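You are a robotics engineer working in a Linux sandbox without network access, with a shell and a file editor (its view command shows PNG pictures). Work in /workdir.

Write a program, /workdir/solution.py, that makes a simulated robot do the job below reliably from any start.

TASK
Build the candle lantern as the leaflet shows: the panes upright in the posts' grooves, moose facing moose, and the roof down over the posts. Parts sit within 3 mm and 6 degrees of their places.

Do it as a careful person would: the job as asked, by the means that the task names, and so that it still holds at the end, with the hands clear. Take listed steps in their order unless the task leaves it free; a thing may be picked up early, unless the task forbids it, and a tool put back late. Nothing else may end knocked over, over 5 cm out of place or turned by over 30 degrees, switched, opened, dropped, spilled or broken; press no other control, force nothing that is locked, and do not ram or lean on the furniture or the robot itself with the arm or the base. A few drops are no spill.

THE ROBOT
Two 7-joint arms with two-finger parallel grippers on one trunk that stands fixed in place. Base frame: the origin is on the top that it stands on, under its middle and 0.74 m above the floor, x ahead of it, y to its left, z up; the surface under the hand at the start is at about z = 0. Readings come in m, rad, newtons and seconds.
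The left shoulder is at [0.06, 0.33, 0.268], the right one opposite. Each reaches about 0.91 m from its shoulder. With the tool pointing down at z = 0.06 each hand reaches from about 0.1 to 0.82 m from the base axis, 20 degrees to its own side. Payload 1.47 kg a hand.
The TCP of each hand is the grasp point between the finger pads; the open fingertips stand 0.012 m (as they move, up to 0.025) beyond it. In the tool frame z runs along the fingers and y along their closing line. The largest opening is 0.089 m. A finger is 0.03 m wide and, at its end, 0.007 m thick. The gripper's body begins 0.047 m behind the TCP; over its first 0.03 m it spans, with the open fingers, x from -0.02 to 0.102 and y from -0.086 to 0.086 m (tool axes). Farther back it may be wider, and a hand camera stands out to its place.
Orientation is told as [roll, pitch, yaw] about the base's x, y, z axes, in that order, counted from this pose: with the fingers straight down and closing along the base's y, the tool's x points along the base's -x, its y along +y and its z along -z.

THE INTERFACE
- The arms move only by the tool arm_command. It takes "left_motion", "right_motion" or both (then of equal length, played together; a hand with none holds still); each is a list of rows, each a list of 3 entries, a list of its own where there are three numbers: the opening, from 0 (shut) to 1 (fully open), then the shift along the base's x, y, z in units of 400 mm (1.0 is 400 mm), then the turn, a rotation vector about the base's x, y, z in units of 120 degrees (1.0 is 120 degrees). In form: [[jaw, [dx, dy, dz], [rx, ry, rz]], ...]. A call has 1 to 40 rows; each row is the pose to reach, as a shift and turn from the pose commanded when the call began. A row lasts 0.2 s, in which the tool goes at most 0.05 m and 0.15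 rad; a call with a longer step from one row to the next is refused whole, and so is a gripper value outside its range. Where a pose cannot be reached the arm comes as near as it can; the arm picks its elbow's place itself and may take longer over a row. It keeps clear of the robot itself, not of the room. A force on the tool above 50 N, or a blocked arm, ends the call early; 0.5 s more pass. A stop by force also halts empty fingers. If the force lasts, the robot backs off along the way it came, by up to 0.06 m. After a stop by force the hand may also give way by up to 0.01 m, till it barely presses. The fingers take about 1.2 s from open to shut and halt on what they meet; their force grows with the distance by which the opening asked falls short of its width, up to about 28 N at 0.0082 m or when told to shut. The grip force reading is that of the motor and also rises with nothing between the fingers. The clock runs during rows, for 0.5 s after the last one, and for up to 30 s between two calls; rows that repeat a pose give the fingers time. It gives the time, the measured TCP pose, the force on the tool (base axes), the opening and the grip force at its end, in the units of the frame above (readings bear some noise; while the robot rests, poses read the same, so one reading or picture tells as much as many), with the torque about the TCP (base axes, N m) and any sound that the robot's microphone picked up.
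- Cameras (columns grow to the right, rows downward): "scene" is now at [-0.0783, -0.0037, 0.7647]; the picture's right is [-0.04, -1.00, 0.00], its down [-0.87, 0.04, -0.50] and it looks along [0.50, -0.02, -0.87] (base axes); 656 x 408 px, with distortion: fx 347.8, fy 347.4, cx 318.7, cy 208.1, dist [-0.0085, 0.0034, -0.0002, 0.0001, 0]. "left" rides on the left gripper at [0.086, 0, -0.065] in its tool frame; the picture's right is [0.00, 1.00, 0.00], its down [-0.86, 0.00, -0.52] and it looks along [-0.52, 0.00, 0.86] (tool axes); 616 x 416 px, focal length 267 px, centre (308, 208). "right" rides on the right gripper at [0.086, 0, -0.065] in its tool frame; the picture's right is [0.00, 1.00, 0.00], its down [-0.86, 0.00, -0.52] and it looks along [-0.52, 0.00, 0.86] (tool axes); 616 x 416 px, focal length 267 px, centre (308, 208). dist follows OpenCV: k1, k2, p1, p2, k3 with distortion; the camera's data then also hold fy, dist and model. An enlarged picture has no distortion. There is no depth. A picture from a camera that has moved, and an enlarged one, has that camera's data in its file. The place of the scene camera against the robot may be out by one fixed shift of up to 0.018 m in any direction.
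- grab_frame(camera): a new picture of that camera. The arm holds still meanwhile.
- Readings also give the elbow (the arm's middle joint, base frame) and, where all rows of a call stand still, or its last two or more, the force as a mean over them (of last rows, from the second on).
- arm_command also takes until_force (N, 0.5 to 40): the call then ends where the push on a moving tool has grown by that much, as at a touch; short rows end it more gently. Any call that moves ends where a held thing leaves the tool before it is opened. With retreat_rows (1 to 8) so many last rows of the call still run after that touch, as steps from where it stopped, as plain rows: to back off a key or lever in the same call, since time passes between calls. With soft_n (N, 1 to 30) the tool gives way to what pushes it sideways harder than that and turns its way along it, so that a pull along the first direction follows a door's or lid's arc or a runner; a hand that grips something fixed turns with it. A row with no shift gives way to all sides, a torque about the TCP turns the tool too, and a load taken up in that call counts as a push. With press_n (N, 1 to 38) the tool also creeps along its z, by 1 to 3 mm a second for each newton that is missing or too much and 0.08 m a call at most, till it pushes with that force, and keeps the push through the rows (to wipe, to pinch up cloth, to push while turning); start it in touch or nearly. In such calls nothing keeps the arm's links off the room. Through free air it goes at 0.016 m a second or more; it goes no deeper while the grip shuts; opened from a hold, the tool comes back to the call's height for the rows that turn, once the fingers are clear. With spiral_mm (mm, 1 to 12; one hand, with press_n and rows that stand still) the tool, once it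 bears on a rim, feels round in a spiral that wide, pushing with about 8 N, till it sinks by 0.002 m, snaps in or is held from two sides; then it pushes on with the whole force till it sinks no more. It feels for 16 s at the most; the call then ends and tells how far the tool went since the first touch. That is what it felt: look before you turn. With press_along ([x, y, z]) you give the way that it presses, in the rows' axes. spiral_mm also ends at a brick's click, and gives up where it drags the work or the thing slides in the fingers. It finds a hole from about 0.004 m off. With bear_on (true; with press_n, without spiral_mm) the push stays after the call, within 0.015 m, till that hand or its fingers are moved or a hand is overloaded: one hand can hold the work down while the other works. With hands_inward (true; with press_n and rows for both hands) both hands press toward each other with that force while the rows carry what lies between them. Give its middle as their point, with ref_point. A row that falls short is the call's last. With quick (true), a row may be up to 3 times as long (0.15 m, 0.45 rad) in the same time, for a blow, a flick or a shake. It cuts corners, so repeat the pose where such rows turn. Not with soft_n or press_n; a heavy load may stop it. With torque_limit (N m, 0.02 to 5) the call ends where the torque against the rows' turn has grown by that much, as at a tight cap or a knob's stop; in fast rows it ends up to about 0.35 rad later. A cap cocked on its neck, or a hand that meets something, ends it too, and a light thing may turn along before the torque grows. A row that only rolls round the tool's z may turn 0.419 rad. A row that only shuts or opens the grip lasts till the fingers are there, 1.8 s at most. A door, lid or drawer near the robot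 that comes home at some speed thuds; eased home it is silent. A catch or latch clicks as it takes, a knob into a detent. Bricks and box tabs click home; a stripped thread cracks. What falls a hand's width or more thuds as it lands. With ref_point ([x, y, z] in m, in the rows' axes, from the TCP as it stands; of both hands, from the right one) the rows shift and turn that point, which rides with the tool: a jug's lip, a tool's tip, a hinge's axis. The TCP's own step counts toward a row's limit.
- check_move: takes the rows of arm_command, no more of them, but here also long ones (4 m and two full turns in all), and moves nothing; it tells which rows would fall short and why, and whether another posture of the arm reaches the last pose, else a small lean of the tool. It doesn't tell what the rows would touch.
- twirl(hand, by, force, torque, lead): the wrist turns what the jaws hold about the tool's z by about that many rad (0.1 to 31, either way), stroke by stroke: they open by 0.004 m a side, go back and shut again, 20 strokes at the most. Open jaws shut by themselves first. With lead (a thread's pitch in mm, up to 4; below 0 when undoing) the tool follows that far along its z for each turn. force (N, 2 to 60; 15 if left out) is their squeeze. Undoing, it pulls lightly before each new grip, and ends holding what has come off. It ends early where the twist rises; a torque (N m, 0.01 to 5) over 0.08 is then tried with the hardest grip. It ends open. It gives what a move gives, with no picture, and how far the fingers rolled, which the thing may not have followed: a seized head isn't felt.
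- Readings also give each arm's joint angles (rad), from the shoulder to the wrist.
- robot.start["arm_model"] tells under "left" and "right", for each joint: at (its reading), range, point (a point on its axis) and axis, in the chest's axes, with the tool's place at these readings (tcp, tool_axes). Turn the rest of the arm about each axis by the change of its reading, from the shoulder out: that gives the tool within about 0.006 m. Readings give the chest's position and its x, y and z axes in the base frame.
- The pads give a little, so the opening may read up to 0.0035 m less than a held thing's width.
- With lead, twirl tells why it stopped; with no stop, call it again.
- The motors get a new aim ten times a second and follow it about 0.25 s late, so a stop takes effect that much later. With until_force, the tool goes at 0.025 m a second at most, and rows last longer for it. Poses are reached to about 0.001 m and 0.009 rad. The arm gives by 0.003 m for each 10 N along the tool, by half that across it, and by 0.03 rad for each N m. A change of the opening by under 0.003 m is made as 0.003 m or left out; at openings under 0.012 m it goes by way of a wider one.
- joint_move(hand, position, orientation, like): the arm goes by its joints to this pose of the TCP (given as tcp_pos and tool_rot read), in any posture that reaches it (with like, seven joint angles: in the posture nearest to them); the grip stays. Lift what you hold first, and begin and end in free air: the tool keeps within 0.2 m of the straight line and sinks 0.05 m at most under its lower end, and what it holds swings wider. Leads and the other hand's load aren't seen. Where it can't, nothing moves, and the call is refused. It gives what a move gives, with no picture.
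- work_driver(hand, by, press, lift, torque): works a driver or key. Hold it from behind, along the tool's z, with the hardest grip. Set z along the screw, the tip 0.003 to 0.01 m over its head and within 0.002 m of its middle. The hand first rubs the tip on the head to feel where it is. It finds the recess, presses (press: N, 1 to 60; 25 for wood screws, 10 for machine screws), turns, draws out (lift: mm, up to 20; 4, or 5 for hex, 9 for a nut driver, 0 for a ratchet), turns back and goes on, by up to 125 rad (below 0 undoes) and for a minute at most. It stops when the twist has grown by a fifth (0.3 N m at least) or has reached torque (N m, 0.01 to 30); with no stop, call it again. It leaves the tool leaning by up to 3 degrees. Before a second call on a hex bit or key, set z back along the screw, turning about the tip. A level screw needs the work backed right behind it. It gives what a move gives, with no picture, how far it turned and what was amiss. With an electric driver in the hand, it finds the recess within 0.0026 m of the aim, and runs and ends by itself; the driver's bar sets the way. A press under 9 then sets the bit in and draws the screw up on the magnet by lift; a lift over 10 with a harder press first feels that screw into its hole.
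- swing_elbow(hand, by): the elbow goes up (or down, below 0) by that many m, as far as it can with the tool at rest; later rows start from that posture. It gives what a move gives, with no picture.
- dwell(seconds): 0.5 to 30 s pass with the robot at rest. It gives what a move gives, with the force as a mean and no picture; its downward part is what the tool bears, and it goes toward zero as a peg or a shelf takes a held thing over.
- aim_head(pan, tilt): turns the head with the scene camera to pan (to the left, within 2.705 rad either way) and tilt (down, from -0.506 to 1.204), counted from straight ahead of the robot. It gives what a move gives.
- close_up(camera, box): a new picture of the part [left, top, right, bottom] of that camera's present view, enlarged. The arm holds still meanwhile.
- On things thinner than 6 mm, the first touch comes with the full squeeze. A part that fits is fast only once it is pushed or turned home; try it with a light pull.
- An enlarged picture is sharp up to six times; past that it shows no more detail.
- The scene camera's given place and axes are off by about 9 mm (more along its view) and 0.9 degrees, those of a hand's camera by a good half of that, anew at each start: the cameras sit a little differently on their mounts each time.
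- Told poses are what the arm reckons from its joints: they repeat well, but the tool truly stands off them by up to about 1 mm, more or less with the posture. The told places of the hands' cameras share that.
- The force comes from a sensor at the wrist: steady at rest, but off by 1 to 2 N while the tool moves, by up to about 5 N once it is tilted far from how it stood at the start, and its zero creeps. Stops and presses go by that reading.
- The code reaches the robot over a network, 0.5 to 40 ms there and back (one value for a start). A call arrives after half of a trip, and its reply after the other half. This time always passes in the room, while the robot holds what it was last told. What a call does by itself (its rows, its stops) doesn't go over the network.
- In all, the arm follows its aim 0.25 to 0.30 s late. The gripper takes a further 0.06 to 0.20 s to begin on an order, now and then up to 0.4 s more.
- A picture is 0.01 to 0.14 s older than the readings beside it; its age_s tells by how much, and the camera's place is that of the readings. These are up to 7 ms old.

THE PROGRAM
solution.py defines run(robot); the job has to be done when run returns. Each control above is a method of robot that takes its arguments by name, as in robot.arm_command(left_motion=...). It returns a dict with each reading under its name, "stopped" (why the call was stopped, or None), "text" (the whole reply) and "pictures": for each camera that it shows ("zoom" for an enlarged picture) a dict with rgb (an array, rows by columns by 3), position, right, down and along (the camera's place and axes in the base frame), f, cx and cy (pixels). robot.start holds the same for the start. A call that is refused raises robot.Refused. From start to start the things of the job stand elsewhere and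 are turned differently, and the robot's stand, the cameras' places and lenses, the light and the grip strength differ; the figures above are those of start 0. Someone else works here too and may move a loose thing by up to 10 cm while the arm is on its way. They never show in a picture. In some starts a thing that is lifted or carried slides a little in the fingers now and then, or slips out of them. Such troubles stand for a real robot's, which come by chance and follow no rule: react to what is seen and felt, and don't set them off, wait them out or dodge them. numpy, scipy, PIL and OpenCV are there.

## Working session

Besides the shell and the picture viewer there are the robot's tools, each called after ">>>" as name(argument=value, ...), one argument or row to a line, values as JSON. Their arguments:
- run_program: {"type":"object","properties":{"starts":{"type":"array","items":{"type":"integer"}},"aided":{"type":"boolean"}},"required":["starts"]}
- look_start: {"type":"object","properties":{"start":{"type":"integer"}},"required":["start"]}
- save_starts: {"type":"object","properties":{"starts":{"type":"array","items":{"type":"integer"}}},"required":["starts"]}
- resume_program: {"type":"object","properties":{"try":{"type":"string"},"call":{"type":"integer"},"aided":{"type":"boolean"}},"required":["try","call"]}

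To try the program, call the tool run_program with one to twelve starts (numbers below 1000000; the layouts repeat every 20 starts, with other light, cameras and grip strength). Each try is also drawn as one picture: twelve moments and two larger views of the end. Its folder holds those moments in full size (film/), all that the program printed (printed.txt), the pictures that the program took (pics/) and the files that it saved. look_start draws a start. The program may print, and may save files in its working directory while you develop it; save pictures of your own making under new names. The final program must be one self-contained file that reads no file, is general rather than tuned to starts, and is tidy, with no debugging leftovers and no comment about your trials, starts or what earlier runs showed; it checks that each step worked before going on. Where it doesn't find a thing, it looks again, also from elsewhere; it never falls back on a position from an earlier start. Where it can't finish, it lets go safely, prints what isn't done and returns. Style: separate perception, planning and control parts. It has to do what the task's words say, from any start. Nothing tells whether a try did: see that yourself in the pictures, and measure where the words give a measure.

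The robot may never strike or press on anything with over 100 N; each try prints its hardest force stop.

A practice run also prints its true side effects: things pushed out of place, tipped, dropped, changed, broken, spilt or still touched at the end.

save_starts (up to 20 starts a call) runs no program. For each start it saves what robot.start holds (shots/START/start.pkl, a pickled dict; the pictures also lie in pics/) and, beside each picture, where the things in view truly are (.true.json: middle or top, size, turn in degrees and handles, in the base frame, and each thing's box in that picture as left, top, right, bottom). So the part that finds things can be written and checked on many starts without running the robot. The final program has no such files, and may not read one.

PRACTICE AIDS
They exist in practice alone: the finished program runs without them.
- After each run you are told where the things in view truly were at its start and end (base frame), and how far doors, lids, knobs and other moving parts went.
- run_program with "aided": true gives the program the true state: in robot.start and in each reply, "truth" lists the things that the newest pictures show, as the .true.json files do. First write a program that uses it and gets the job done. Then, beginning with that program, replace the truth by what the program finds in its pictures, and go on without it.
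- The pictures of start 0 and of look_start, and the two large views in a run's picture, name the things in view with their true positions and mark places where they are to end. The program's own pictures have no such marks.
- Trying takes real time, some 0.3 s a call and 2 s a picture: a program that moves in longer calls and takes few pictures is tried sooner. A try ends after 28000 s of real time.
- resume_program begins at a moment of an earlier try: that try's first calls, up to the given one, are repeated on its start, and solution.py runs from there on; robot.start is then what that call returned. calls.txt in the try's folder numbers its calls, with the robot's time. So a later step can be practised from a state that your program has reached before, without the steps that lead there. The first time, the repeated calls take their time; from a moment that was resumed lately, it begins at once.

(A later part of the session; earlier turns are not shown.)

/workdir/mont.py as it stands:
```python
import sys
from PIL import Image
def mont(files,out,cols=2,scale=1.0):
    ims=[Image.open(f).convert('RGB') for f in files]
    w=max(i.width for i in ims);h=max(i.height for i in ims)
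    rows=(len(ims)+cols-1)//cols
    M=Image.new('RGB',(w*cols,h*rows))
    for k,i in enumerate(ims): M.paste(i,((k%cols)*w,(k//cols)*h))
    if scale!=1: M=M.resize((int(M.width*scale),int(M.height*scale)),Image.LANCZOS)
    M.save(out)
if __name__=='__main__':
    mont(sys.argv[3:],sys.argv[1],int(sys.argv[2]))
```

View /workdir/m1.png

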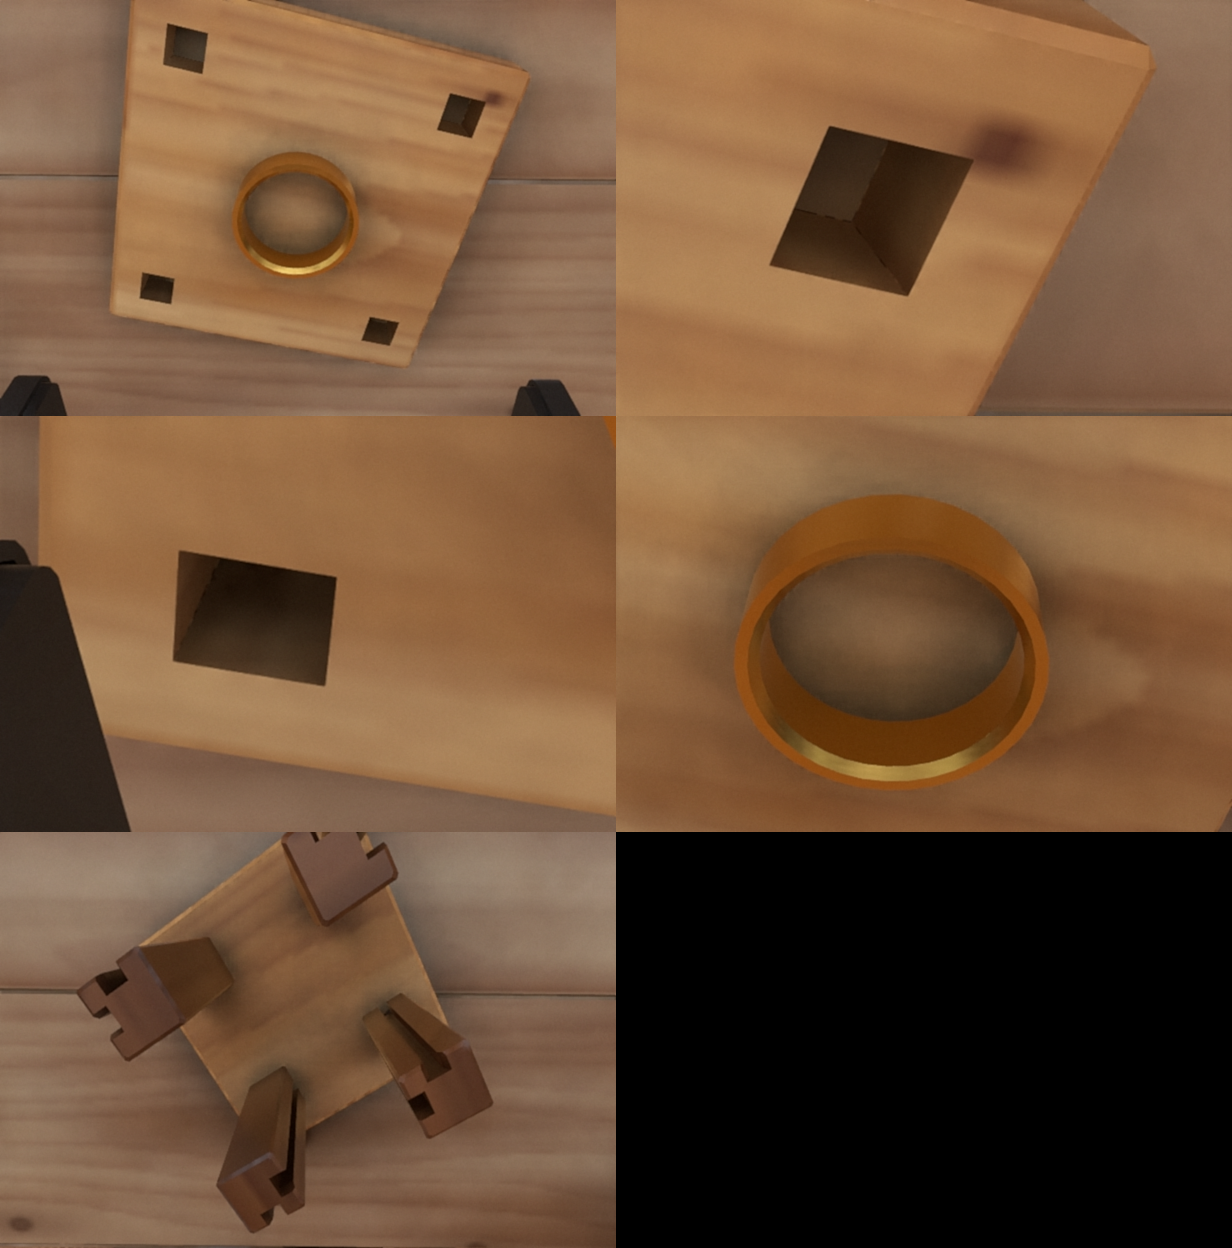

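```bash
cd /workdir; cat > dev/exp_head.py <<'EOF'
import numpy as np, time, pickle
from scipy.spatial.transform import Rotation as Rot
np.set_printoptions(suppress=True,precision=4,linewidth=200)
R0=np.diag([-1.,1,-1])
def Rz(a): return Rot.from_euler('z',a).as_matrix()
def toolR(yaw,pitch=0,roll=0):
    return Rz(yaw)@Rot.from_euler('xy',[roll,pitch]).as_matrix()@R0
CAMP=np.array([0.086,0,-0.065]); a_=np.radians(31.1)
CAMR=np.array([[0,1,0],[-np.cos(a_),0,-np.sin(a_)],[-np.sin(a_),0,np.cos(a_)]]).T
class Bot:
    def __init__(s,robot):
        s.robot=robot; s.r=robot.start; s.jaw={'left':1.0,'right':1.0}; s.c={}
        for h in s.jaw:
            s.jaw[h]=min(1,s.r[h+'_grip_width']/0.0888); s.c[h]=s.pose(h)
        s.scene=robot.start['pictures'].get('scene') if 'pictures' in robot.start else None
    def pose(s,h):
        return np.array(s.r[h+'_tcp_pos']), Rot.from_euler('xyz',s.r[h+'_tool_rot']).as_matrix()@R0
    def show(s,h,tag=''):
        p1,Rb=s.pose(h); p,R=s.c[h]; r=s.r
        print(tag,'t',r['t'],'stop',r['stopped'],'at',p1,'err',np.round((p1-p)*1e3,1),np.round(Rot.from_matrix(Rb@R.T).as_rotvec()*1e3,0),'F',r[h+'_force'],'T',r[h+'_ft_torque'],'w',r[h+'_grip_width'],r[h+'_gripper_force'],'q',r[h+'_joint angles'])
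    def move(s,h,p=None,R=None,jaw=None,step=0.04,astep=0.13,hold=0,**k):
        p0,Ra=s.c[h]
        if jaw is not None: s.jaw[h]=jaw
        p=p0 if p is None else np.array(p,float); R=Ra if R is None else R
        d=p-p0
        w=Rot.from_matrix(R@Ra.T).as_rotvec()
        n=int(max(1,np.ceil(np.linalg.norm(d)/step),np.ceil(np.linalg.norm(w)/astep)))
        rows=[[float(s.jaw[h]),list(d*(i+1)/n/0.4),list(w*(i+1)/n/np.radians(120))] for i in range(n)]
        rows+= [rows[-1]]*hold
        s.r=s.robot.arm_command(**{h+'_motion':rows},**k)
        s.c[h]=(p,R)
        s.show(h)
        if s.r['stopped']: s.c[h]=s.pose(h); print(s.r['text'])
        return s.r
    def dwell(s,h,t=0.5):
        s.r=s.robot.dwell(seconds=t); s.show(h,'dwell')
    def zoom(s,cam,P,half):
        if cam=='scene':
            pic=s.scene; W,H=656,408
        else:
            p,R=s.pose(cam); C=R@CAMR; W,H=616,416
            pic=dict(position=p+R@CAMP,right=C[:,0],down=C[:,1],along=C[:,2],f=267.2,cx=308,cy=208)
        d=np.array(P)-pic['position']; z=d@pic['along']
        u=pic['cx']+pic['f']*(d@pic['right'])/z; v=pic['cy']+pic['f']*(d@pic['down'])/z
        hw=min(half*pic['f']/z,W/2); hh=hw*H/W
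        u=np.clip(u,hw,W-hw); v=np.clip(v,hh,H-hh)
        return s.robot.close_up(camera=cam,box=[max(0,float(u-hw)),max(0,float(v-hh)),min(W,float(u+hw)),min(H,float(v+hh))])
def things(r,name): return [t for t in r['truth'] if t['name']==name]
EOF
cat dev/exp_head.py > solution.py; cat >> solution.py <<'EOF'
def run(robot):
    b=Bot(robot); S=robot.start
    b.move('left',[0.3,0.35,0.3],toolR(0)); b.dwell('left'); b.dwell('left')
    b.move('right',[0.35,-0.4,0.3],toolR(0)); b.dwell('right'); b.dwell('right')
    r=robot.close_up(camera='scene', box=[215,35,325,105])
    r=robot.close_up(camera='scene', box=[280,35,390,105])
    r=robot.close_up(camera='scene', box=[215,85,325,155])
    r=robot.close_up(camera='scene', box=[280,85,390,155])
    posts=things(S,'grooved post')
    p=posts[2]; c=np.array(p['centre']); y=np.radians(p['yaw'])
    b.move('left',[c[0],c[1],0.18],toolR(y),jaw=0.45,hold=2)
    b.zoom('left',[c[0],c[1],0.139],0.03)
    b.move('left',[c[0],c[1],0.122],hold=2,step=0.02)
    robot.grab_frame(camera='left')
    b.move('left',jaw=0.0)
    b.dwell('left')
    robot.grab_frame(camera='left')
    b.move('left',[c[0],c[1],0.14],step=0.004)
    b.move('left',[c[0],c[1],0.28])
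    b.move('left',[0.33,0.05,0.28],hold=2)
    robot.grab_frame(camera='left')
    b.zoom('left',[0.33,0.05,0.28-0.105],0.03)
    b.zoom('scene',[0.33,0.05,0.28-0.06],0.08)
    # right camera looks at post from side
    b.move('right',[0.33,-0.10,0.15],toolR(0,0,0.0),jaw=1)
    b.move('right',[0.33,-0.10,0.2],toolR(np.radians(30),np.radians(0)),jaw=1)
    robot.grab_frame(camera='right')
    b.move('right',[0.33,-0.2,0.3],toolR(0))
    # tilt the post towards the scene camera
    b.move('left',[0.28,0.05,0.36],Rot.from_euler('y',np.radians(0)).as_matrix()@Rot.from_euler('x',np.radians(-80)).as_matrix()@toolR(y),hold=2)
    pp,R=b.pose('left')
    b.zoom('scene',pp+R@[0,0,0.1],0.05)
    b.zoom('scene',pp+R@[0,0,0.05],0.1)
    b.move('left',[c[0],c[1],0.3],toolR(y))
    rf=things(S,'copper roof')[0]; c=np.array(rf['centre']); y=np.radians(rf['yaw']-90)
    b.move('right',[c[0],c[1],0.2],toolR(y),hold=2)
    b.zoom('right',c,0.11)
    b.move('right',[c[0],c[1],0.1],toolR(y),hold=2)
    b.zoom('right',[c[0],c[1],0.055],0.04)
    b.move('right',[c[0],c[1],0.064],toolR(y),hold=2,jaw=0.6,until_force=5)
    b.move('right',jaw=0.0)
    robot.grab_frame(camera='right')
    b.move('right',[c[0],c[1],0.3],hold=2)
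    b.dwell('right')
    robot.grab_frame(camera='right')
    b.move('right',[0.30,-0.08,0.32],Rot.from_euler('x',np.radians(100)).as_matrix()@toolR(y),hold=2)
    pp,R=b.pose('right')
    b.zoom('scene',pp+R@[0,0,0.05],0.11)
    robot.grab_frame(camera='left')
    robot.grab_frame(camera='scene')
EOF
```

```text
(no output)
```

>>> run_program(
  starts=[0],
  aided=true,
)

```text
start 0: the program ran to its end; ended at 47 s after 45 calls; force stops 0; side effects: cl post2 is still touched; cl roof is still touched; picture: runs/004_start0/film.png
truly, at the start (base frame, m): lantern base middle [0.344, -0.007, 0.017], turned 77.0 degrees; pillar candle middle [0.524, 0.261, 0.03], turned 84.0 degrees; grooved post middle [0.3, 0.28, 0.075], turned -59.0 degrees; grooved post middle [0.351, 0.311, 0.075], turned 31.0 degrees; grooved post middle [0.331, 0.229, 0.075], turned 31.0 degrees; grooved post middle [0.382, 0.26, 0.075], turned -149.0 degrees; moose pane middle [0.387, -0.234, 0.062], turned -66.0 degrees; pine pane middle [0.427, -0.325, 0.062], turned -66.0 degrees; moose pane middle [0.478, -0.303, 0.062], turned -66.0 degrees; pine pane middle [0.438, -0.211, 0.062], turned -66.0 degrees; copper roof middle [0.231, -0.232, 0.035], turned 81.0 degrees; pane block middle [0.432, -0.268, 0.012], turned -66.0 degrees; lantern leaflet middle [0.641, 0.01, 0.133], turned -89.0 degrees; post block middle [0.341, 0.27, 0.012], turned -59.0 degrees
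truly, at the end (base frame, m): lantern base middle [0.344, -0.007, 0.017], turned 77.0 degrees; pillar candle middle [0.524, 0.261, 0.03], turned 84.0 degrees; grooved post middle [0.3, 0.28, 0.075], turned -59.0 degrees; grooved post middle [0.351, 0.311, 0.075], turned 31.0 degrees; grooved post middle [0.331, 0.23, 0.252], turned 31.0 degrees; grooved post middle [0.382, 0.26, 0.075], turned -149.0 degrees; moose pane middle [0.387, -0.234, 0.062], turned -66.0 degrees; pine pane middle [0.427, -0.325, 0.062], turned -66.0 degrees; pine pane middle [0.438, -0.211, 0.062], turned -66.0 degrees; copper roof middle [0.3, -0.051, 0.326], turned -47.0 degrees; post block middle [0.341, 0.27, 0.012], turned -59.0 degrees; end plate middle [0.451, 0.502, 0.071], turned -90.0 degrees; pane block middle [0.432, -0.268, 0.012], turned -66.0 degrees; filter pad middle [0.451, 0.537, 0.071], turned -90.0 degrees; lantern leaflet middle [0.641, 0.01, 0.133], turned -89.0 degrees; hollow frame middle [0.451, 0.572, 0.071], turned -90.0 degrees
64, -0.67, -0.157, 2.466, -0.101, 1.34, -2.14]
 t 21.0 stop None at [0.3298 0.05   0.2795] err [-0.2  0.  -0.5] [ 0.  0. -2.] F [-0.1, 0.1, -0.1] T [-0.01, -0.02, 0.01] w 0.0199 28.1 q [0.705, -0.302, 0.087, 2.199, 0.028, 1.241, -1.822]
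 t 24.2 stop None at [ 0.3307 -0.0998  0.1502] err [0.7 0.2 0.2] [ 0.  0. -2.] F [0.1, -0.2, 0.4] T [0.04, 0.01, 0.0] w 0.0888 0.0 q [1.67, -0.464, -0.941, 2.545, -0.466, 0.937, -2.065]
 t 25.7 stop None at [ 0.3296 -0.1007  0.2003] err [-0.4 -0.7  0.3] [ 4. -3.  3.] F [0.1, -0.1, 0.2] T [0.01, 0.02, 0.0] w 0.0888 0.1 q [1.744, -0.63, -0.923, 2.459, -0.541, 1.152, -2.506]
 t 27.3 stop None at [ 0.3295 -0.2007  0.3001] err [-0.5 -0.7  0.1] [ 2. -4.  2.] F [-0.1, 0.3, 0.2] T [-0.04, -0.01, -0.01] w 0.0888 0.0 q [1.407, -0.857, -0.651, 2.358, -0.478, 1.527, -2.178]
 t 30.4 stop None at [0.2801 0.0503 0.3599] err [ 0.1  0.3 -0.1] [2. 0. 1.] F [0.9, 1.7, 0.3] T [0.08, 0.03, -0.16] w 0.0199 28.2 q [1.103, -1.087, -0.555, 2.89, 1.141, 0.595, -2.81]
 t 33.2 stop None at [0.3308 0.2301 0.3003] err [-0.2  1.1  0.3] [ 1. -2.  2.] F [-0.8, 0.3, -0.2] T [-0.05, -0.09, 0.0] w 0.0199 27.5 q [0.529, -0.668, -0.127, 2.41, -0.082, 1.395, -2.157]
 t 35.0 stop None at [ 0.2315 -0.2319  0.1999] err [ 0.5  0.1 -0.1] [0. 0. 2.] F [-0.1, 0.0, 0.3] T [0.01, -0.01, 0.0] w 0.0888 0.1 q [1.185, -1.216, -0.517, 2.852, -0.485, 1.471, -1.943]
 t 36.5 stop None at [ 0.2307 -0.2324  0.1002] err [-0.3 -0.4  0.2] [0. 0. 2.] F [0.2, 0.0, 0.2] T [0.0, 0.03, 0.0] w 0.0888 0.1 q [1.089, -1.098, -0.744, 3.079, -0.724, 1.145, -1.944]
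 t 38.9 stop None at [ 0.2313 -0.2319  0.0642] err [0.3 0.1 0.2] [0. 0. 2.] F [0.0, -0.2, 0.4] T [0.03, 0.01, 0.0] w 0.0527 0.1 q [1.075, -0.932, -0.853, 3.124, -0.846, 0.944, -1.927]
 t 40.3 stop None at [ 0.2313 -0.2319  0.0643] err [0.3 0.1 0.3] [0. 0. 2.] F [-0.4, 0.3, 0.8] T [-0.07, 0.01, -0.04] w 0.0372 28.0 q [1.075, -0.932, -0.853, 3.124, -0.845, 0.944, -1.927]
 t 42.5 stop None at [ 0.2311 -0.2321  0.2998] err [ 0.1 -0.1 -0.2] [-2.  0.  2.] F [0.0, -0.1, -1.9] T [0.03, 0.02, 0.0] w 0.0372 27.9 q [1.248, -1.138, -0.386, 2.557, -0.351, 1.688, -1.95]
dwell t 43.5 stop None at [ 0.231  -0.2321  0.2998] err [ 0.  -0.1 -0.2] [0. 0. 2.] F [-0.1, -0.1, -1.8] T [0.02, 0.0, 0.0] w 0.0372 27.7 q [1.248, -1.14, -0.386, 2.557, -0.351, 1.688, -1.95]
 t 47.2 stop None at [ 0.2999 -0.0802  0.3208] err [-0.1 -0.2  0.8] [ 2. -3.  2.] F [1.1, -0.3, -3.9] T [0.18, -0.03, 0.17] w 0.0372 28.3 q [1.361, -1.868, -1.747, 3.037, -0.48, 0.326, -2.641]
```

```bash
cd /workdir; d=runs/004_start0; ls $d/pics/*.png; head -20 $d/printed.txt; python3 mont.py m1.png 2 $(ls $d/pics/*.png | sed -n 4,7p);  python3 mont.py m2.png 2 $(ls $d/pics/*.png | sed -n 8,15p); python3 mont.py m3.png 2 $(ls $d/pics/*.png | sed -n 16,30p)
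```

```text
runs/004_start0/pics/000_left.png
runs/004_start0/pics/000_right.png
runs/004_start0/pics/000_scene.png
runs/004_start0/pics/008_zoom.png
runs/004_start0/pics/009_zoom.png
runs/004_start0/pics/010_zoom.png
runs/004_start0/pics/011_zoom.png
runs/004_start0/pics/013_zoom.png
runs/004_start0/pics/016_left.png
runs/004_start0/pics/019_left.png
runs/004_start0/pics/024_left.png
runs/004_start0/pics/025_zoom.png
runs/004_start0/pics/026_zoom.png
runs/004_start0/pics/030_right.png
runs/004_start0/pics/034_zoom.png
runs/004_start0/pics/035_zoom.png
runs/004_start0/pics/038_zoom.png
runs/004_start0/pics/041_zoom.png
runs/004_start0/pics/044_right.png
runs/004_start0/pics/048_right.png
runs/004_start0/pics/050_zoom.png
runs/004_start0/pics/051_left.png
runs/004_start0/pics/052_scene.png
 t 2.8 stop None at [0.3006 0.3493 0.3   ] err [ 0.6 -0.7  0. ] [ 0.  0. -2.] F [0.2, 0.2, 0.1] T [-0.03, 0.02, 0.01] w 0.0888 0.0 q [0.538, -0.934, -0.391, 2.492, -0.311, 1.546, -2.838]
dwell t 3.8 stop None at [0.3005 0.3493 0.2999] err [ 0.5 -0.7 -0.1] [0. 0. 0.] F [0.1, 0.2, 0.0] T [-0.03, 0.01, 0.01] w 0.0888 0.1 q [0.538, -0.934, -0.391, 2.492, -0.311, 1.546, -2.838]
dwell t 4.8 stop None at [0.3006 0.3493 0.2999] err [ 0.6 -0.7 -0.1] [0. 0. 0.] F [0.0, 0.1, 0.2] T [-0.02, 0.0, 0.0] w 0.0888 0.0 q [0.538, -0.934, -0.391, 2.492, -0.311, 1.546, -2.838]
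 t 7.3 stop None at [ 0.3504 -0.3999  0.3002] err [0.4 0.1 0.2] [ 0.  0. -2.] F [0.1, 0.0, 0.1] T [0.01, 0.01, 0.0] w 0.0888 0.1 q [1.075, -1.103, -0.775, 2.323, -0.686, 1.728, -2.608]
dwell t 8.3 stop None at [ 0.3504 -0.3999  0.3002] err [0.4 0.1 0.2] [ 0.  0. -2.] F [0.0, 0.1, 0.1] T [0.0, 0.01, 0.0] w 0.0888 0.1 q [1.075, -1.103, -0.775, 2.323, -0.686, 1.728, -2.608]
dwell t 9.3 stop None at [ 0.3504 -0.3999  0.3002] err [0.4 0.1 0.2] [ 0.  0. -2.] F [0.1, 0.0, 0.2] T [0.0, 0.01, -0.01] w 0.0888 0.1 q [1.075, -1.103, -0.775, 2.323, -0.686, 1.728, -2.608]
 t 11.4 stop None at [0.3314 0.2283 0.1798] err [ 0.4 -0.7 -0.2] [ 1. -2. -2.] F [-0.2, 0.1, 0.1] T [-0.02, -0.04, 0.0] w 0.0399 0.1 q [0.55, -0.595, -0.182, 2.71, -0.12, 1.021, -2.142]
 t 12.9 stop None at [0.3309 0.2285 0.1225] err [-0.1 -0.5  0.5] [ 1. -2. -2.] F [0.1, 0.1, 0.1] T [-0.02, 0.01, 0.0] w 0.0399 0.2 q [0.552, -0.48, -0.206, 2.813, -0.133, 0.803, -2.142]
 t 14.3 stop None at [0.3309 0.2285 0.1225] err [-0.1 -0.5  0.5] [ 1. -2. -2.] F [0.0, 0.1, 0.0] T [-0.02, 0.0, 0.0] w 0.0199 28.0 q [0.552, -0.48, -0.206, 2.813, -0.133, 0.803, -2.142]
dwell t 15.3 stop None at [0.3309 0.2285 0.1225] err [-0.1 -0.5  0.5] [ 1. -2. -2.] F [0.0, 0.0, 0.1] T [-0.01, 0.0, 0.01] w 0.0199 28.1 q [0.552, -0.48, -0.206, 2.813, -0.133, 0.803, -2.142]
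 t 17.7 stop None at [0.3316 0.2292 0.1398] err [ 0.6  0.2 -0.2] [ 1. -2. -2.] F [0.2, 0.5, -0.5] T [-0.08, 0.04, 0.0] w 0.0199 27.8 q [0.55, -0.522, -0.201, 2.786, -0.131, 0.873, -2.143]
 t 19.0 stop None at [0.3306 0.2288 0.28  ] err [-0.4 -0.2  0. ] [ 1. -2. -2.] F [0.4, 0.1, -0.4] T [-0.02, 0.03, -0.01] w 0.0199 27.9 q [0.564, -0.67, -0.157, 2.466, -0.101, 1.34, -2.14]
 t 21.0 stop None at [0.3298 0.05   0.2795] err [-0.2  0.  -0.5] [ 0.  0. -2.] F [-0.1, 0.1, -0.1] T [-0.01, -0.02, 0.01] w 0.0199 28.1 q [0.705, -0.302, 0.087, 2.199, 0.028, 1.241, -1.822]
 t 24.2 stop None at [ 0.3307 -0.0998  0.1502] err [0.7 0.2 0.2] [ 0.  0. -2.] F [0.1, -0.2, 0.4] T [0.04, 0.01, 0.0] w 0.0888 0.0 q [1.67, -0.464, -0.941, 2.545, -0.466, 0.937, -2.065]
 t 25.7 stop None at [ 0.3296 -0.1007  0.2003] err [-0.4 -0.7  0.3] [ 4. -3.  3.] F [0.1, -0.1, 0.2] T [0.01, 0.02, 0.0] w 0.0888 0.1 q [1.744, -0.63, -0.923, 2.459, -0.541, 1.152, -2.506]
 t 27.3 stop None at [ 0.3295 -0.2007  0.3001] err [-0.5 -0.7  0.1] [ 2. -4.  2.] F [-0.1, 0.3, 0.2] T [-0.04, -0.01, -0.01] w 0.0888 0.0 q [1.407, -0.857, -0.651, 2.358, -0.478, 1.527, -2.178]
 t 30.4 stop None at [0.2801 0.0503 0.3599] err [ 0.1  0.3 -0.1] [2. 0. 1.] F [0.9, 1.7, 0.3] T [0.08, 0.03, -0.16] w 0.0199 28.2 q [1.103, -1.087, -0.555, 2.89, 1.141, 0.595, -2.81]
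 t 33.2 stop None at [0.3308 0.2301 0.3003] err [-0.2  1.1  0.3] [ 1. -2.  2.] F [-0.8, 0.3, -0.2] T [-0.05, -0.09, 0.0] w 0.0199 27.5 q [0.529, -0.668, -0.127, 2.41, -0.082, 1.395, -2.157]
 t 35.0 stop None at [ 0.2315 -0.2319  0.1999] err [ 0.5  0.1 -0.1] [0. 0. 2.] F [-0.1, 0.0, 0.3] T [0.01, -0.01, 0.0] w 0.0888 0.1 q [1.185, -1.216, -0.517, 2.852, -0.485, 1.471, -1.943]
 t 36.5 stop None at [ 0.2307 -0.2324  0.1002] err [-0.3 -0.4  0.2] [0. 0. 2.] F [0.2, 0.0, 0.2] T [0.0, 0.03, 0.0] w 0.0888 0.1 q [1.089, -1.098, -0.744, 3.079, -0.724, 1.145, -1.944]
```

View /workdir/m1.png

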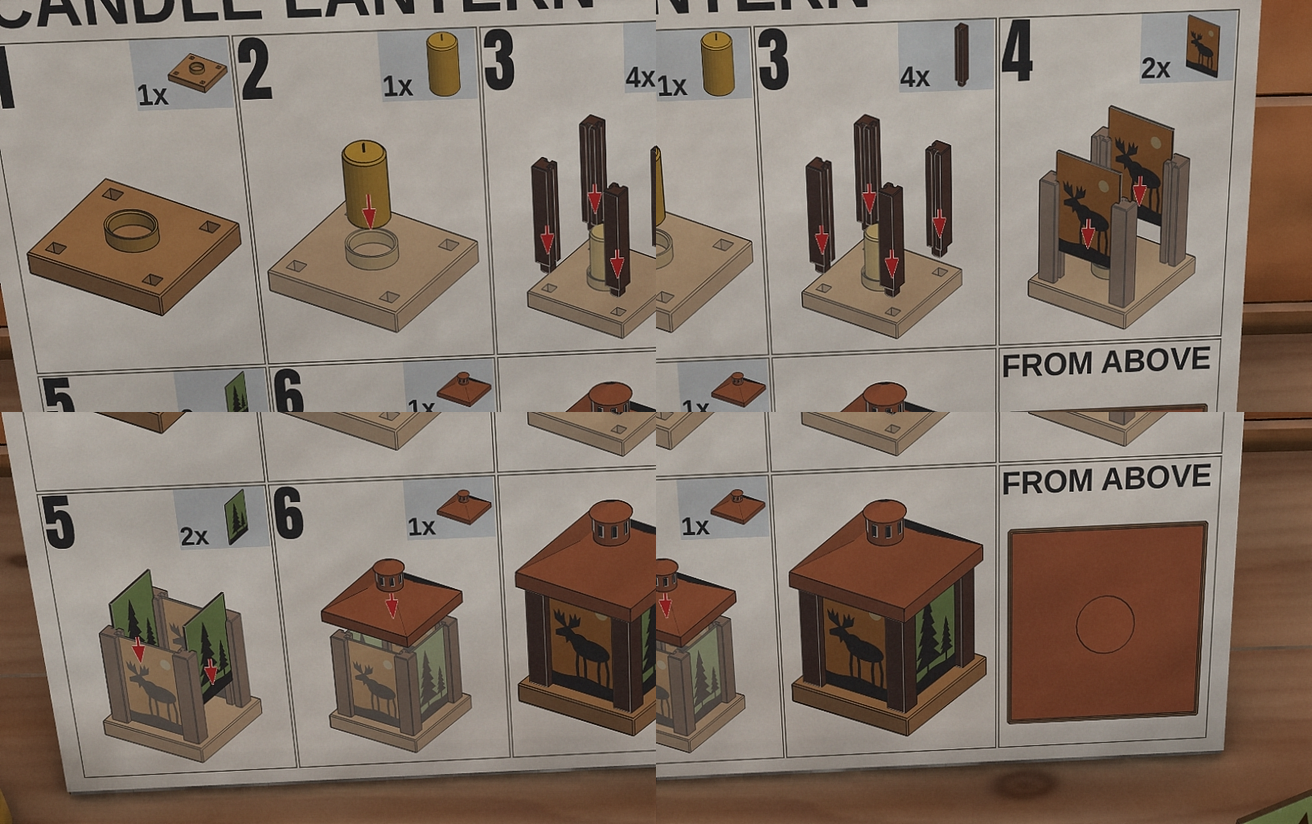

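View /workdir/m2.png

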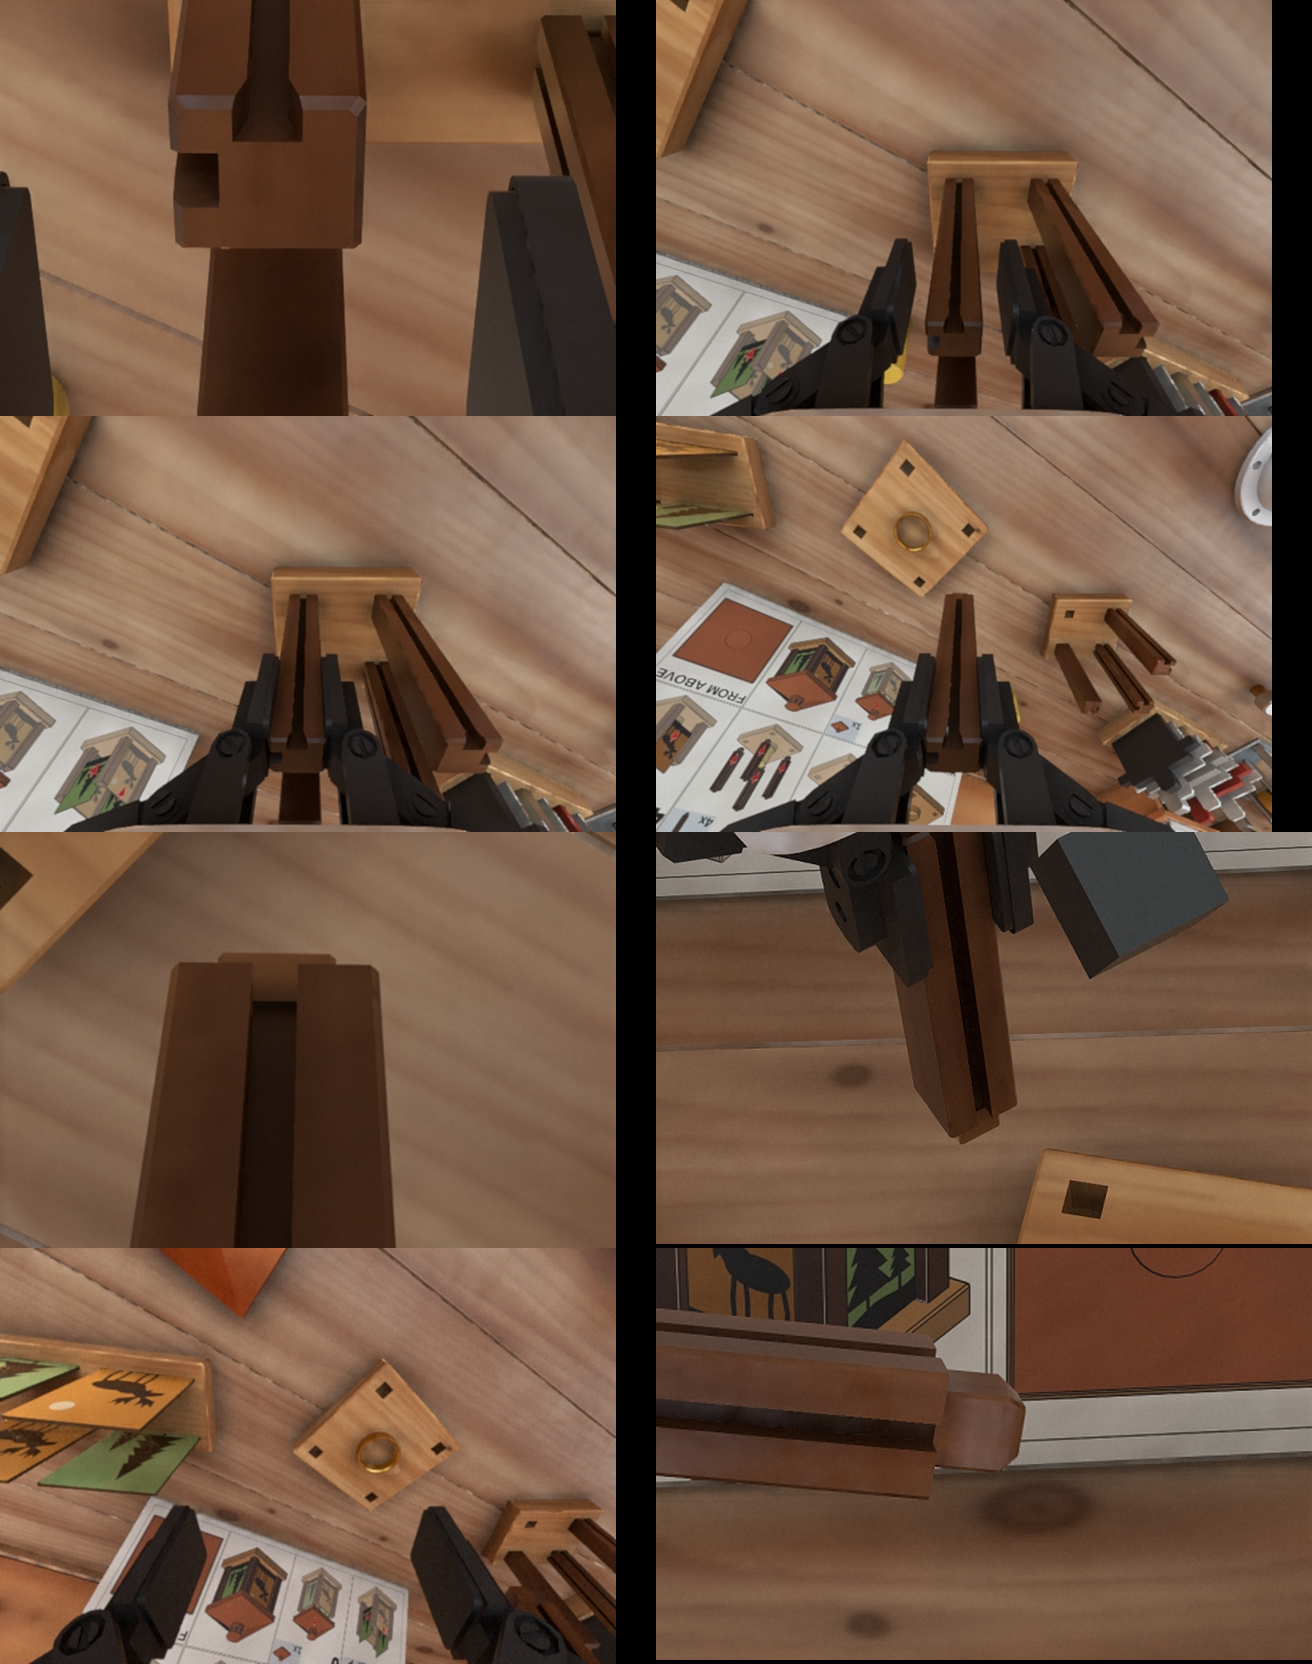

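View /workdir/m3.png

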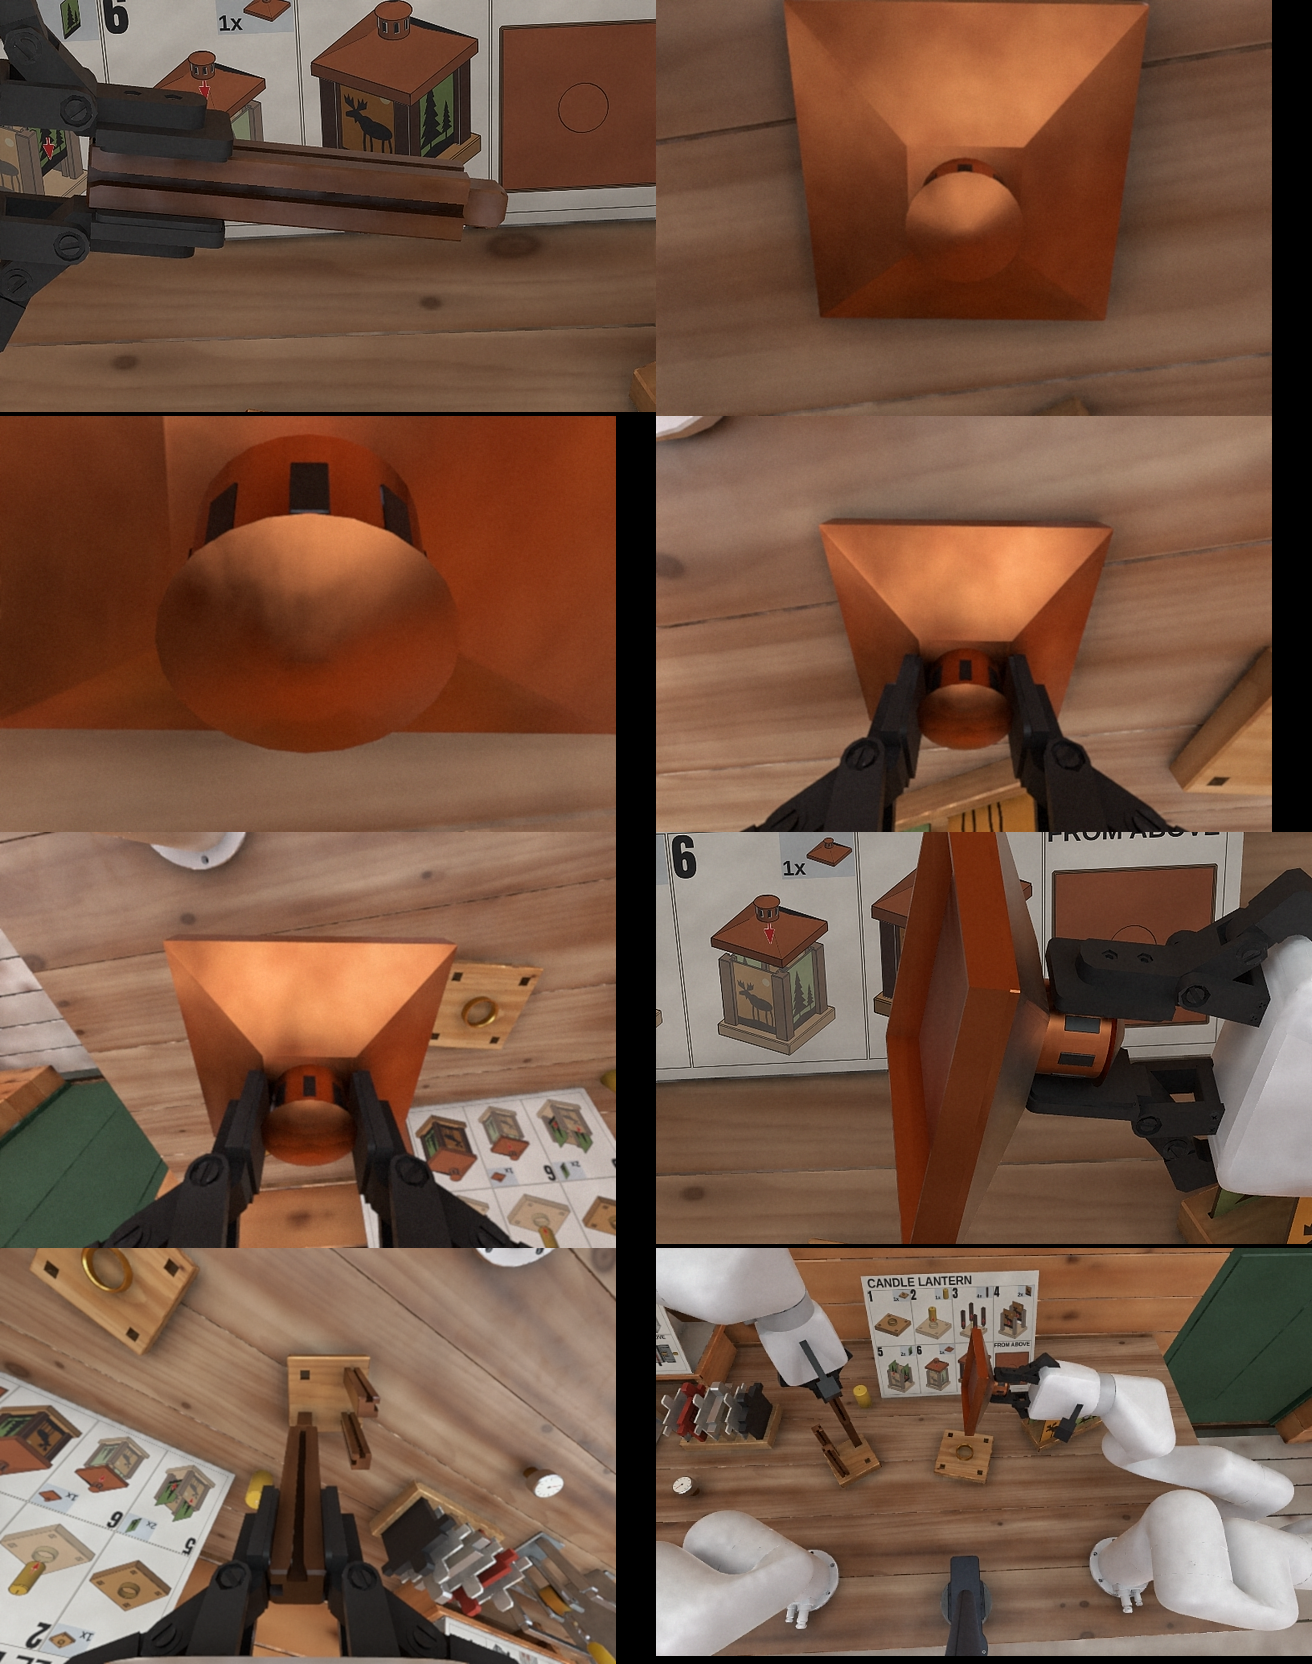

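```bash
cd /workdir; python3 - <<'EOF'
import pickle,numpy as np
from scipy.spatial.transform import Rotation as Rot
np.set_printoptions(suppress=True,precision=4,linewidth=200)
R0=np.diag([-1.,1,-1])
for s in range(10):
    d=pickle.load(open(f'shots/{s}/start.pkl','rb'))
    for h in ('left','right'):
        p=d['pictures'][h]; R=Rot.from_euler('xyz',d[h+'_tool_rot']).as_matrix()@R0
        print(s,h,R.T@(p['position']-d[h+'_tcp_pos']),R.T@p['right'],R.T@p['along'],p['f'],p['cx'],p['cy'],p['rgb'].shape,[k for k in p if k not in('rgb','position','right','down','along','f','cx','cy')])
    p=d['pictures']['scene']; print({k:v for k,v in p.items() if k!='rgb'})
EOF
cat dev/exp_head.py > solution.py; cat >> solution.py <<'EOF'
def chk(b,h,pts):
    p0,Ra=b.c[h]; rows=[]
    for p,w in pts:
        rows.append([1.0,list((np.array(p)-p0)/0.4),list(np.array([0,0,w])/np.radians(120))])
    t=time.time()
    r=b.robot.check_move(**{h+'_motion':rows})
    print(h,pts,'%.2f'%(time.time()-t),{k:v for k,v in r.items() if k not in('truth',)})
def run(robot):
    b=Bot(robot); S=robot.start
    chk(b,'left',[([0.35,0.2,0.2],0)])
    chk(b,'left',[([0.35,0.2,0.2],-1.0)])
    chk(b,'left',[([0.35,0.2,0.2],2.0),([0.35,0.2,0.2],4.0),([0.35,0.2,0.2],5.0)])
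    chk(b,'left',[([0.35,0.2,0.2],4.0)])
    chk(b,'left',[([0.15,0.22,0.3],1.0),([0.15,0.22,0.2],1.0),([0.15,0.22,0.12],1.0)])
    chk(b,'right',[([0.208,-0.292,0.3],-1.0),([0.208,-0.292,0.15],-1.0),([0.208,-0.292,0.06],-1.0)])
    chk(b,'right',[([0.2,-0.145,0.3],0),([0.055,-0.145,0.3],0),([0.055,-0.145,0.15],0),([0.055,-0.145,0.06],0)])
    chk(b,'right',[([0.2,-0.145,0.3],-1.5),([0.055,-0.145,0.3],-1.5),([0.055,-0.145,0.15],-1.5),([0.055,-0.145,0.06],-1.5)])
    chk(b,'right',[([0.2,-0.145,0.3],-3),([0.055,-0.145,0.3],-3),([0.055,-0.145,0.15],-3),([0.055,-0.145,0.06],-3)])
    chk(b,'left',[([0.208,-0.292,0.3],1.0),([0.208,-0.292,0.15],1.0),([0.208,-0.292,0.06],1.0)])
EOF
```

```text
0 left [ 0.0863 -0.0002 -0.0648] [-0.0012  1.      0.0015] [-0.5167 -0.0019  0.8562] 267.2 308.0 208.0 (416, 616, 3) ['age_s']
0 right [ 0.0856  0.0007 -0.0654] [-0.0007  1.      0.0007] [-0.5176 -0.001   0.8557] 267.2 308.0 208.0 (416, 616, 3) ['age_s']
{'position': array([-0.0783, -0.0037,  0.7647]), 'right': array([-0.0448, -0.999 ,  0.    ]), 'down': array([-0.8663,  0.0388, -0.4979]), 'along': array([ 0.4974, -0.0223, -0.8672]), 'f': 347.8, 'cx': 318.7, 'cy': 208.1, 'fy': 347.4, 'dist': array([-0.0085,  0.0034, -0.0002,  0.0001,  0.    ]), 'model': 'radial', 'age_s': 0.047}
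1 left [ 0.0869 -0.0002 -0.0649] [-0.0017  1.      0.0004] [-0.5162 -0.0012  0.8565] 267.2 308.0 208.0 (416, 616, 3) ['age_s']
1 right [ 0.0851 -0.0007 -0.0656] [-0.001   1.      0.0018] [-0.5166 -0.0021  0.8563] 267.2 308.0 208.0 (416, 616, 3) ['age_s']
{'position': array([-0.0831, -0.0034,  0.7606]), 'right': array([-0.044, -0.999,  0.   ]), 'down': array([-0.891 ,  0.0392, -0.4523]), 'along': array([ 0.4519, -0.0199, -0.8919]), 'f': 297.7, 'cx': 318.7, 'cy': 208.1, 'fy': 297.4, 'dist': array([-0.0085,  0.0034, -0.0002,  0.0001,  0.    ]), 'model': 'radial', 'age_s': 0.115}
2 left [ 0.0861  0.0001 -0.065 ] [ 0.0027  1.     -0.0006] [-0.5162  0.0019  0.8565] 267.2 308.0 208.0 (416, 616, 3) ['age_s']
2 right [ 0.0876  0.0002 -0.0656] [0.0016 1.     0.0002] [-0.5168  0.0007  0.8561] 267.2 308.0 208.0 (416, 616, 3) ['age_s']
{'position': array([-0.0853, -0.0058,  0.759 ]), 'right': array([-0.078, -0.997,  0.   ]), 'down': array([-0.8985,  0.0703, -0.4334]), 'along': array([ 0.4321, -0.0338, -0.9012]), 'f': 267.0, 'cx': 318.7, 'cy': 208.1, 'fy': 266.8, 'dist': array([-0.0085,  0.0034, -0.0002,  0.0001,  0.    ]), 'model': 'radial', 'age_s': 0.042}
3 left [ 0.0867  0.     -0.0647] [ 0.0009  1.     -0.0004] [-0.5186  0.0009  0.855 ] 267.2 308.0 208.0 (416, 616, 3) ['age_s']
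3 right [ 0.0854 -0.0007 -0.0655] [0.0003 1.     0.0005] [-0.5191 -0.0003  0.8547] 267.2 308.0 208.0 (416, 616, 3) ['age_s']
{'position': array([-0.0852,  0.0049,  0.759 ]), 'right': array([ 0.0643, -0.9979,  0.    ]), 'down': array([-0.8989, -0.0579, -0.4342]), 'along': array([ 0.4334,  0.0279, -0.9008]), 'f': 345.2, 'cx': 318.7, 'cy': 208.1, 'fy': 344.8, 'dist': array([-0.0085,  0.0034, -0.0002,  0.0001,  0.    ]), 'model': 'radial', 'age_s': 0.115}
4 left [ 0.0855 -0.0003 -0.0633] [0.0018 1.     0.0007] [-0.5175  0.0005  0.8557] 267.2 308.0 208.0 (416, 616, 3) ['age_s']
4 right [ 0.0857  0.0005 -0.0655] [0.0029 1.     0.0001] [-0.5164  0.0014  0.8563] 267.2 308.0 208.0 (416, 616, 3) ['age_s']
{'position': array([-0.0851, -0.0077,  0.7593]), 'right': array([-0.1027, -0.9947,  0.    ]), 'down': array([-0.8949,  0.0924, -0.4366]), 'along': array([ 0.4343, -0.0448, -0.8996]), 'f': 275.1, 'cx': 318.7, 'cy': 208.1, 'fy': 274.8, 'dist': array([-0.0085,  0.0034, -0.0002,  0.0001,  0.    ]), 'model': 'radial', 'age_s': 0.117}
5 left [ 0.0859  0.0002 -0.0651] [0.0007 1.     0.0014] [-0.5162 -0.0008  0.8565] 267.2 308.0 208.0 (416, 616, 3) ['age_s']
5 right [ 0.0874 -0.0003 -0.0656] [0.0001 1.     0.0007] [-0.5159 -0.0004  0.8566] 267.2 308.0 208.0 (416, 616, 3) ['age_s']
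{'position': array([-0.0835, -0.0098,  0.7608]), 'right': array([-0.128 , -0.9918,  0.    ]), 'down': array([-0.8833,  0.114 , -0.4547]), 'along': array([ 0.4509, -0.0582, -0.8907]), 'f': 345.9, 'cx': 318.7, 'cy': 208.1, 'fy': 345.5, 'dist': array([-0.0085,  0.0034, -0.0002,  0.0001,  0.    ]), 'model': 'radial', 'age_s': 0.02}
6 left [ 0.086   0.0002 -0.065 ] [-0.0006  1.     -0.0011] [-0.5157  0.0007  0.8568] 267.2 308.0 208.0 (416, 616, 3) ['age_s']
6 right [ 0.0878  0.0001 -0.0657] [-0.0014  1.     -0.0015] [-0.5168  0.0005  0.8562] 267.2 308.0 208.0 (416, 616, 3) ['age_s']
{'position': array([-0.0852, -0.0059,  0.7591]), 'right': array([-0.0791, -0.9969,  0.    ]), 'down': array([-0.8976,  0.0713, -0.435 ]), 'along': array([ 0.4336, -0.0344, -0.9005]), 'f': 266.6, 'cx': 318.7, 'cy': 208.1, 'fy': 266.3, 'dist': array([-0.0085,  0.0034, -0.0002,  0.0001,  0.    ]), 'model': 'radial', 'age_s': 0.029}
7 left [ 0.0863 -0.0006 -0.0649] [0.0005 1.     0.0001] [-0.5162  0.0002  0.8564] 267.2 308.0 208.0 (416, 616, 3) ['age_s']
7 right [ 0.0852  0.0012 -0.0656] [-0.0007  1.      0.0008] [-0.5162 -0.001   0.8565] 267.2 308.0 208.0 (416, 616, 3) ['age_s']
{'position': array([-0.0941,  0.0044,  0.7528]), 'right': array([ 0.0656, -0.9978,  0.    ]), 'down': array([-0.9336, -0.0614, -0.3529]), 'along': array([ 0.3522,  0.0232, -0.9356]), 'f': 301.8, 'cx': 318.7, 'cy': 208.1, 'fy': 301.5, 'dist': array([-0.0085,  0.0034, -0.0002,  0.0001,  0.    ]), 'model': 'radial', 'age_s': 0.036}
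8 left [ 0.0864 -0.0004 -0.0647] [-0.0002  1.     -0.0005] [-0.5185  0.0004  0.8551] 267.2 308.0 208.0 (416, 616, 3) ['age_s']
8 right [ 0.0855  0.0005 -0.0655] [ 0.0005  1.     -0.0011] [-0.5189  0.0011  0.8549] 267.2 308.0 208.0 (416, 616, 3) ['age_s']
{'position': array([-0.0793, -0.0067,  0.7639]), 'right': array([-0.0835, -0.9965,  0.    ]), 'down': array([-0.869 ,  0.0728, -0.4895]), 'along': array([ 0.4878, -0.0409, -0.872 ]), 'f': 286.5, 'cx': 318.7, 'cy': 208.1, 'fy': 286.3, 'dist': array([-0.0085,  0.0034, -0.0002,  0.0001,  0.    ]), 'model': 'radial', 'age_s': 0.097}
9 left [ 0.0865 -0.0003 -0.0646] [-0.0012  1.     -0.0008] [-0.517   0.0001  0.8561] 267.2 308.0 208.0 (416, 616, 3) ['age_s']
9 right [ 0.0859  0.0005 -0.0654] [-0.0006  1.     -0.0007] [-0.5172  0.0003  0.8558] 267.2 308.0 208.0 (416, 616, 3) ['age_s']
{'position': array([-0.082 , -0.0078,  0.7617]), 'right': array([-0.1011, -0.9949,  0.    ]), 'down': array([-0.8807,  0.0895, -0.4652]), 'along': array([ 0.4628, -0.047 , -0.8852]), 'f': 293.0, 'cx': 318.7, 'cy': 208.1, 'fy': 292.7, 'dist': array([-0.0085,  0.0034, -0.0002,  0.0001,  0.    ]), 'model': 'radial', 'age_s': 0.019}
```

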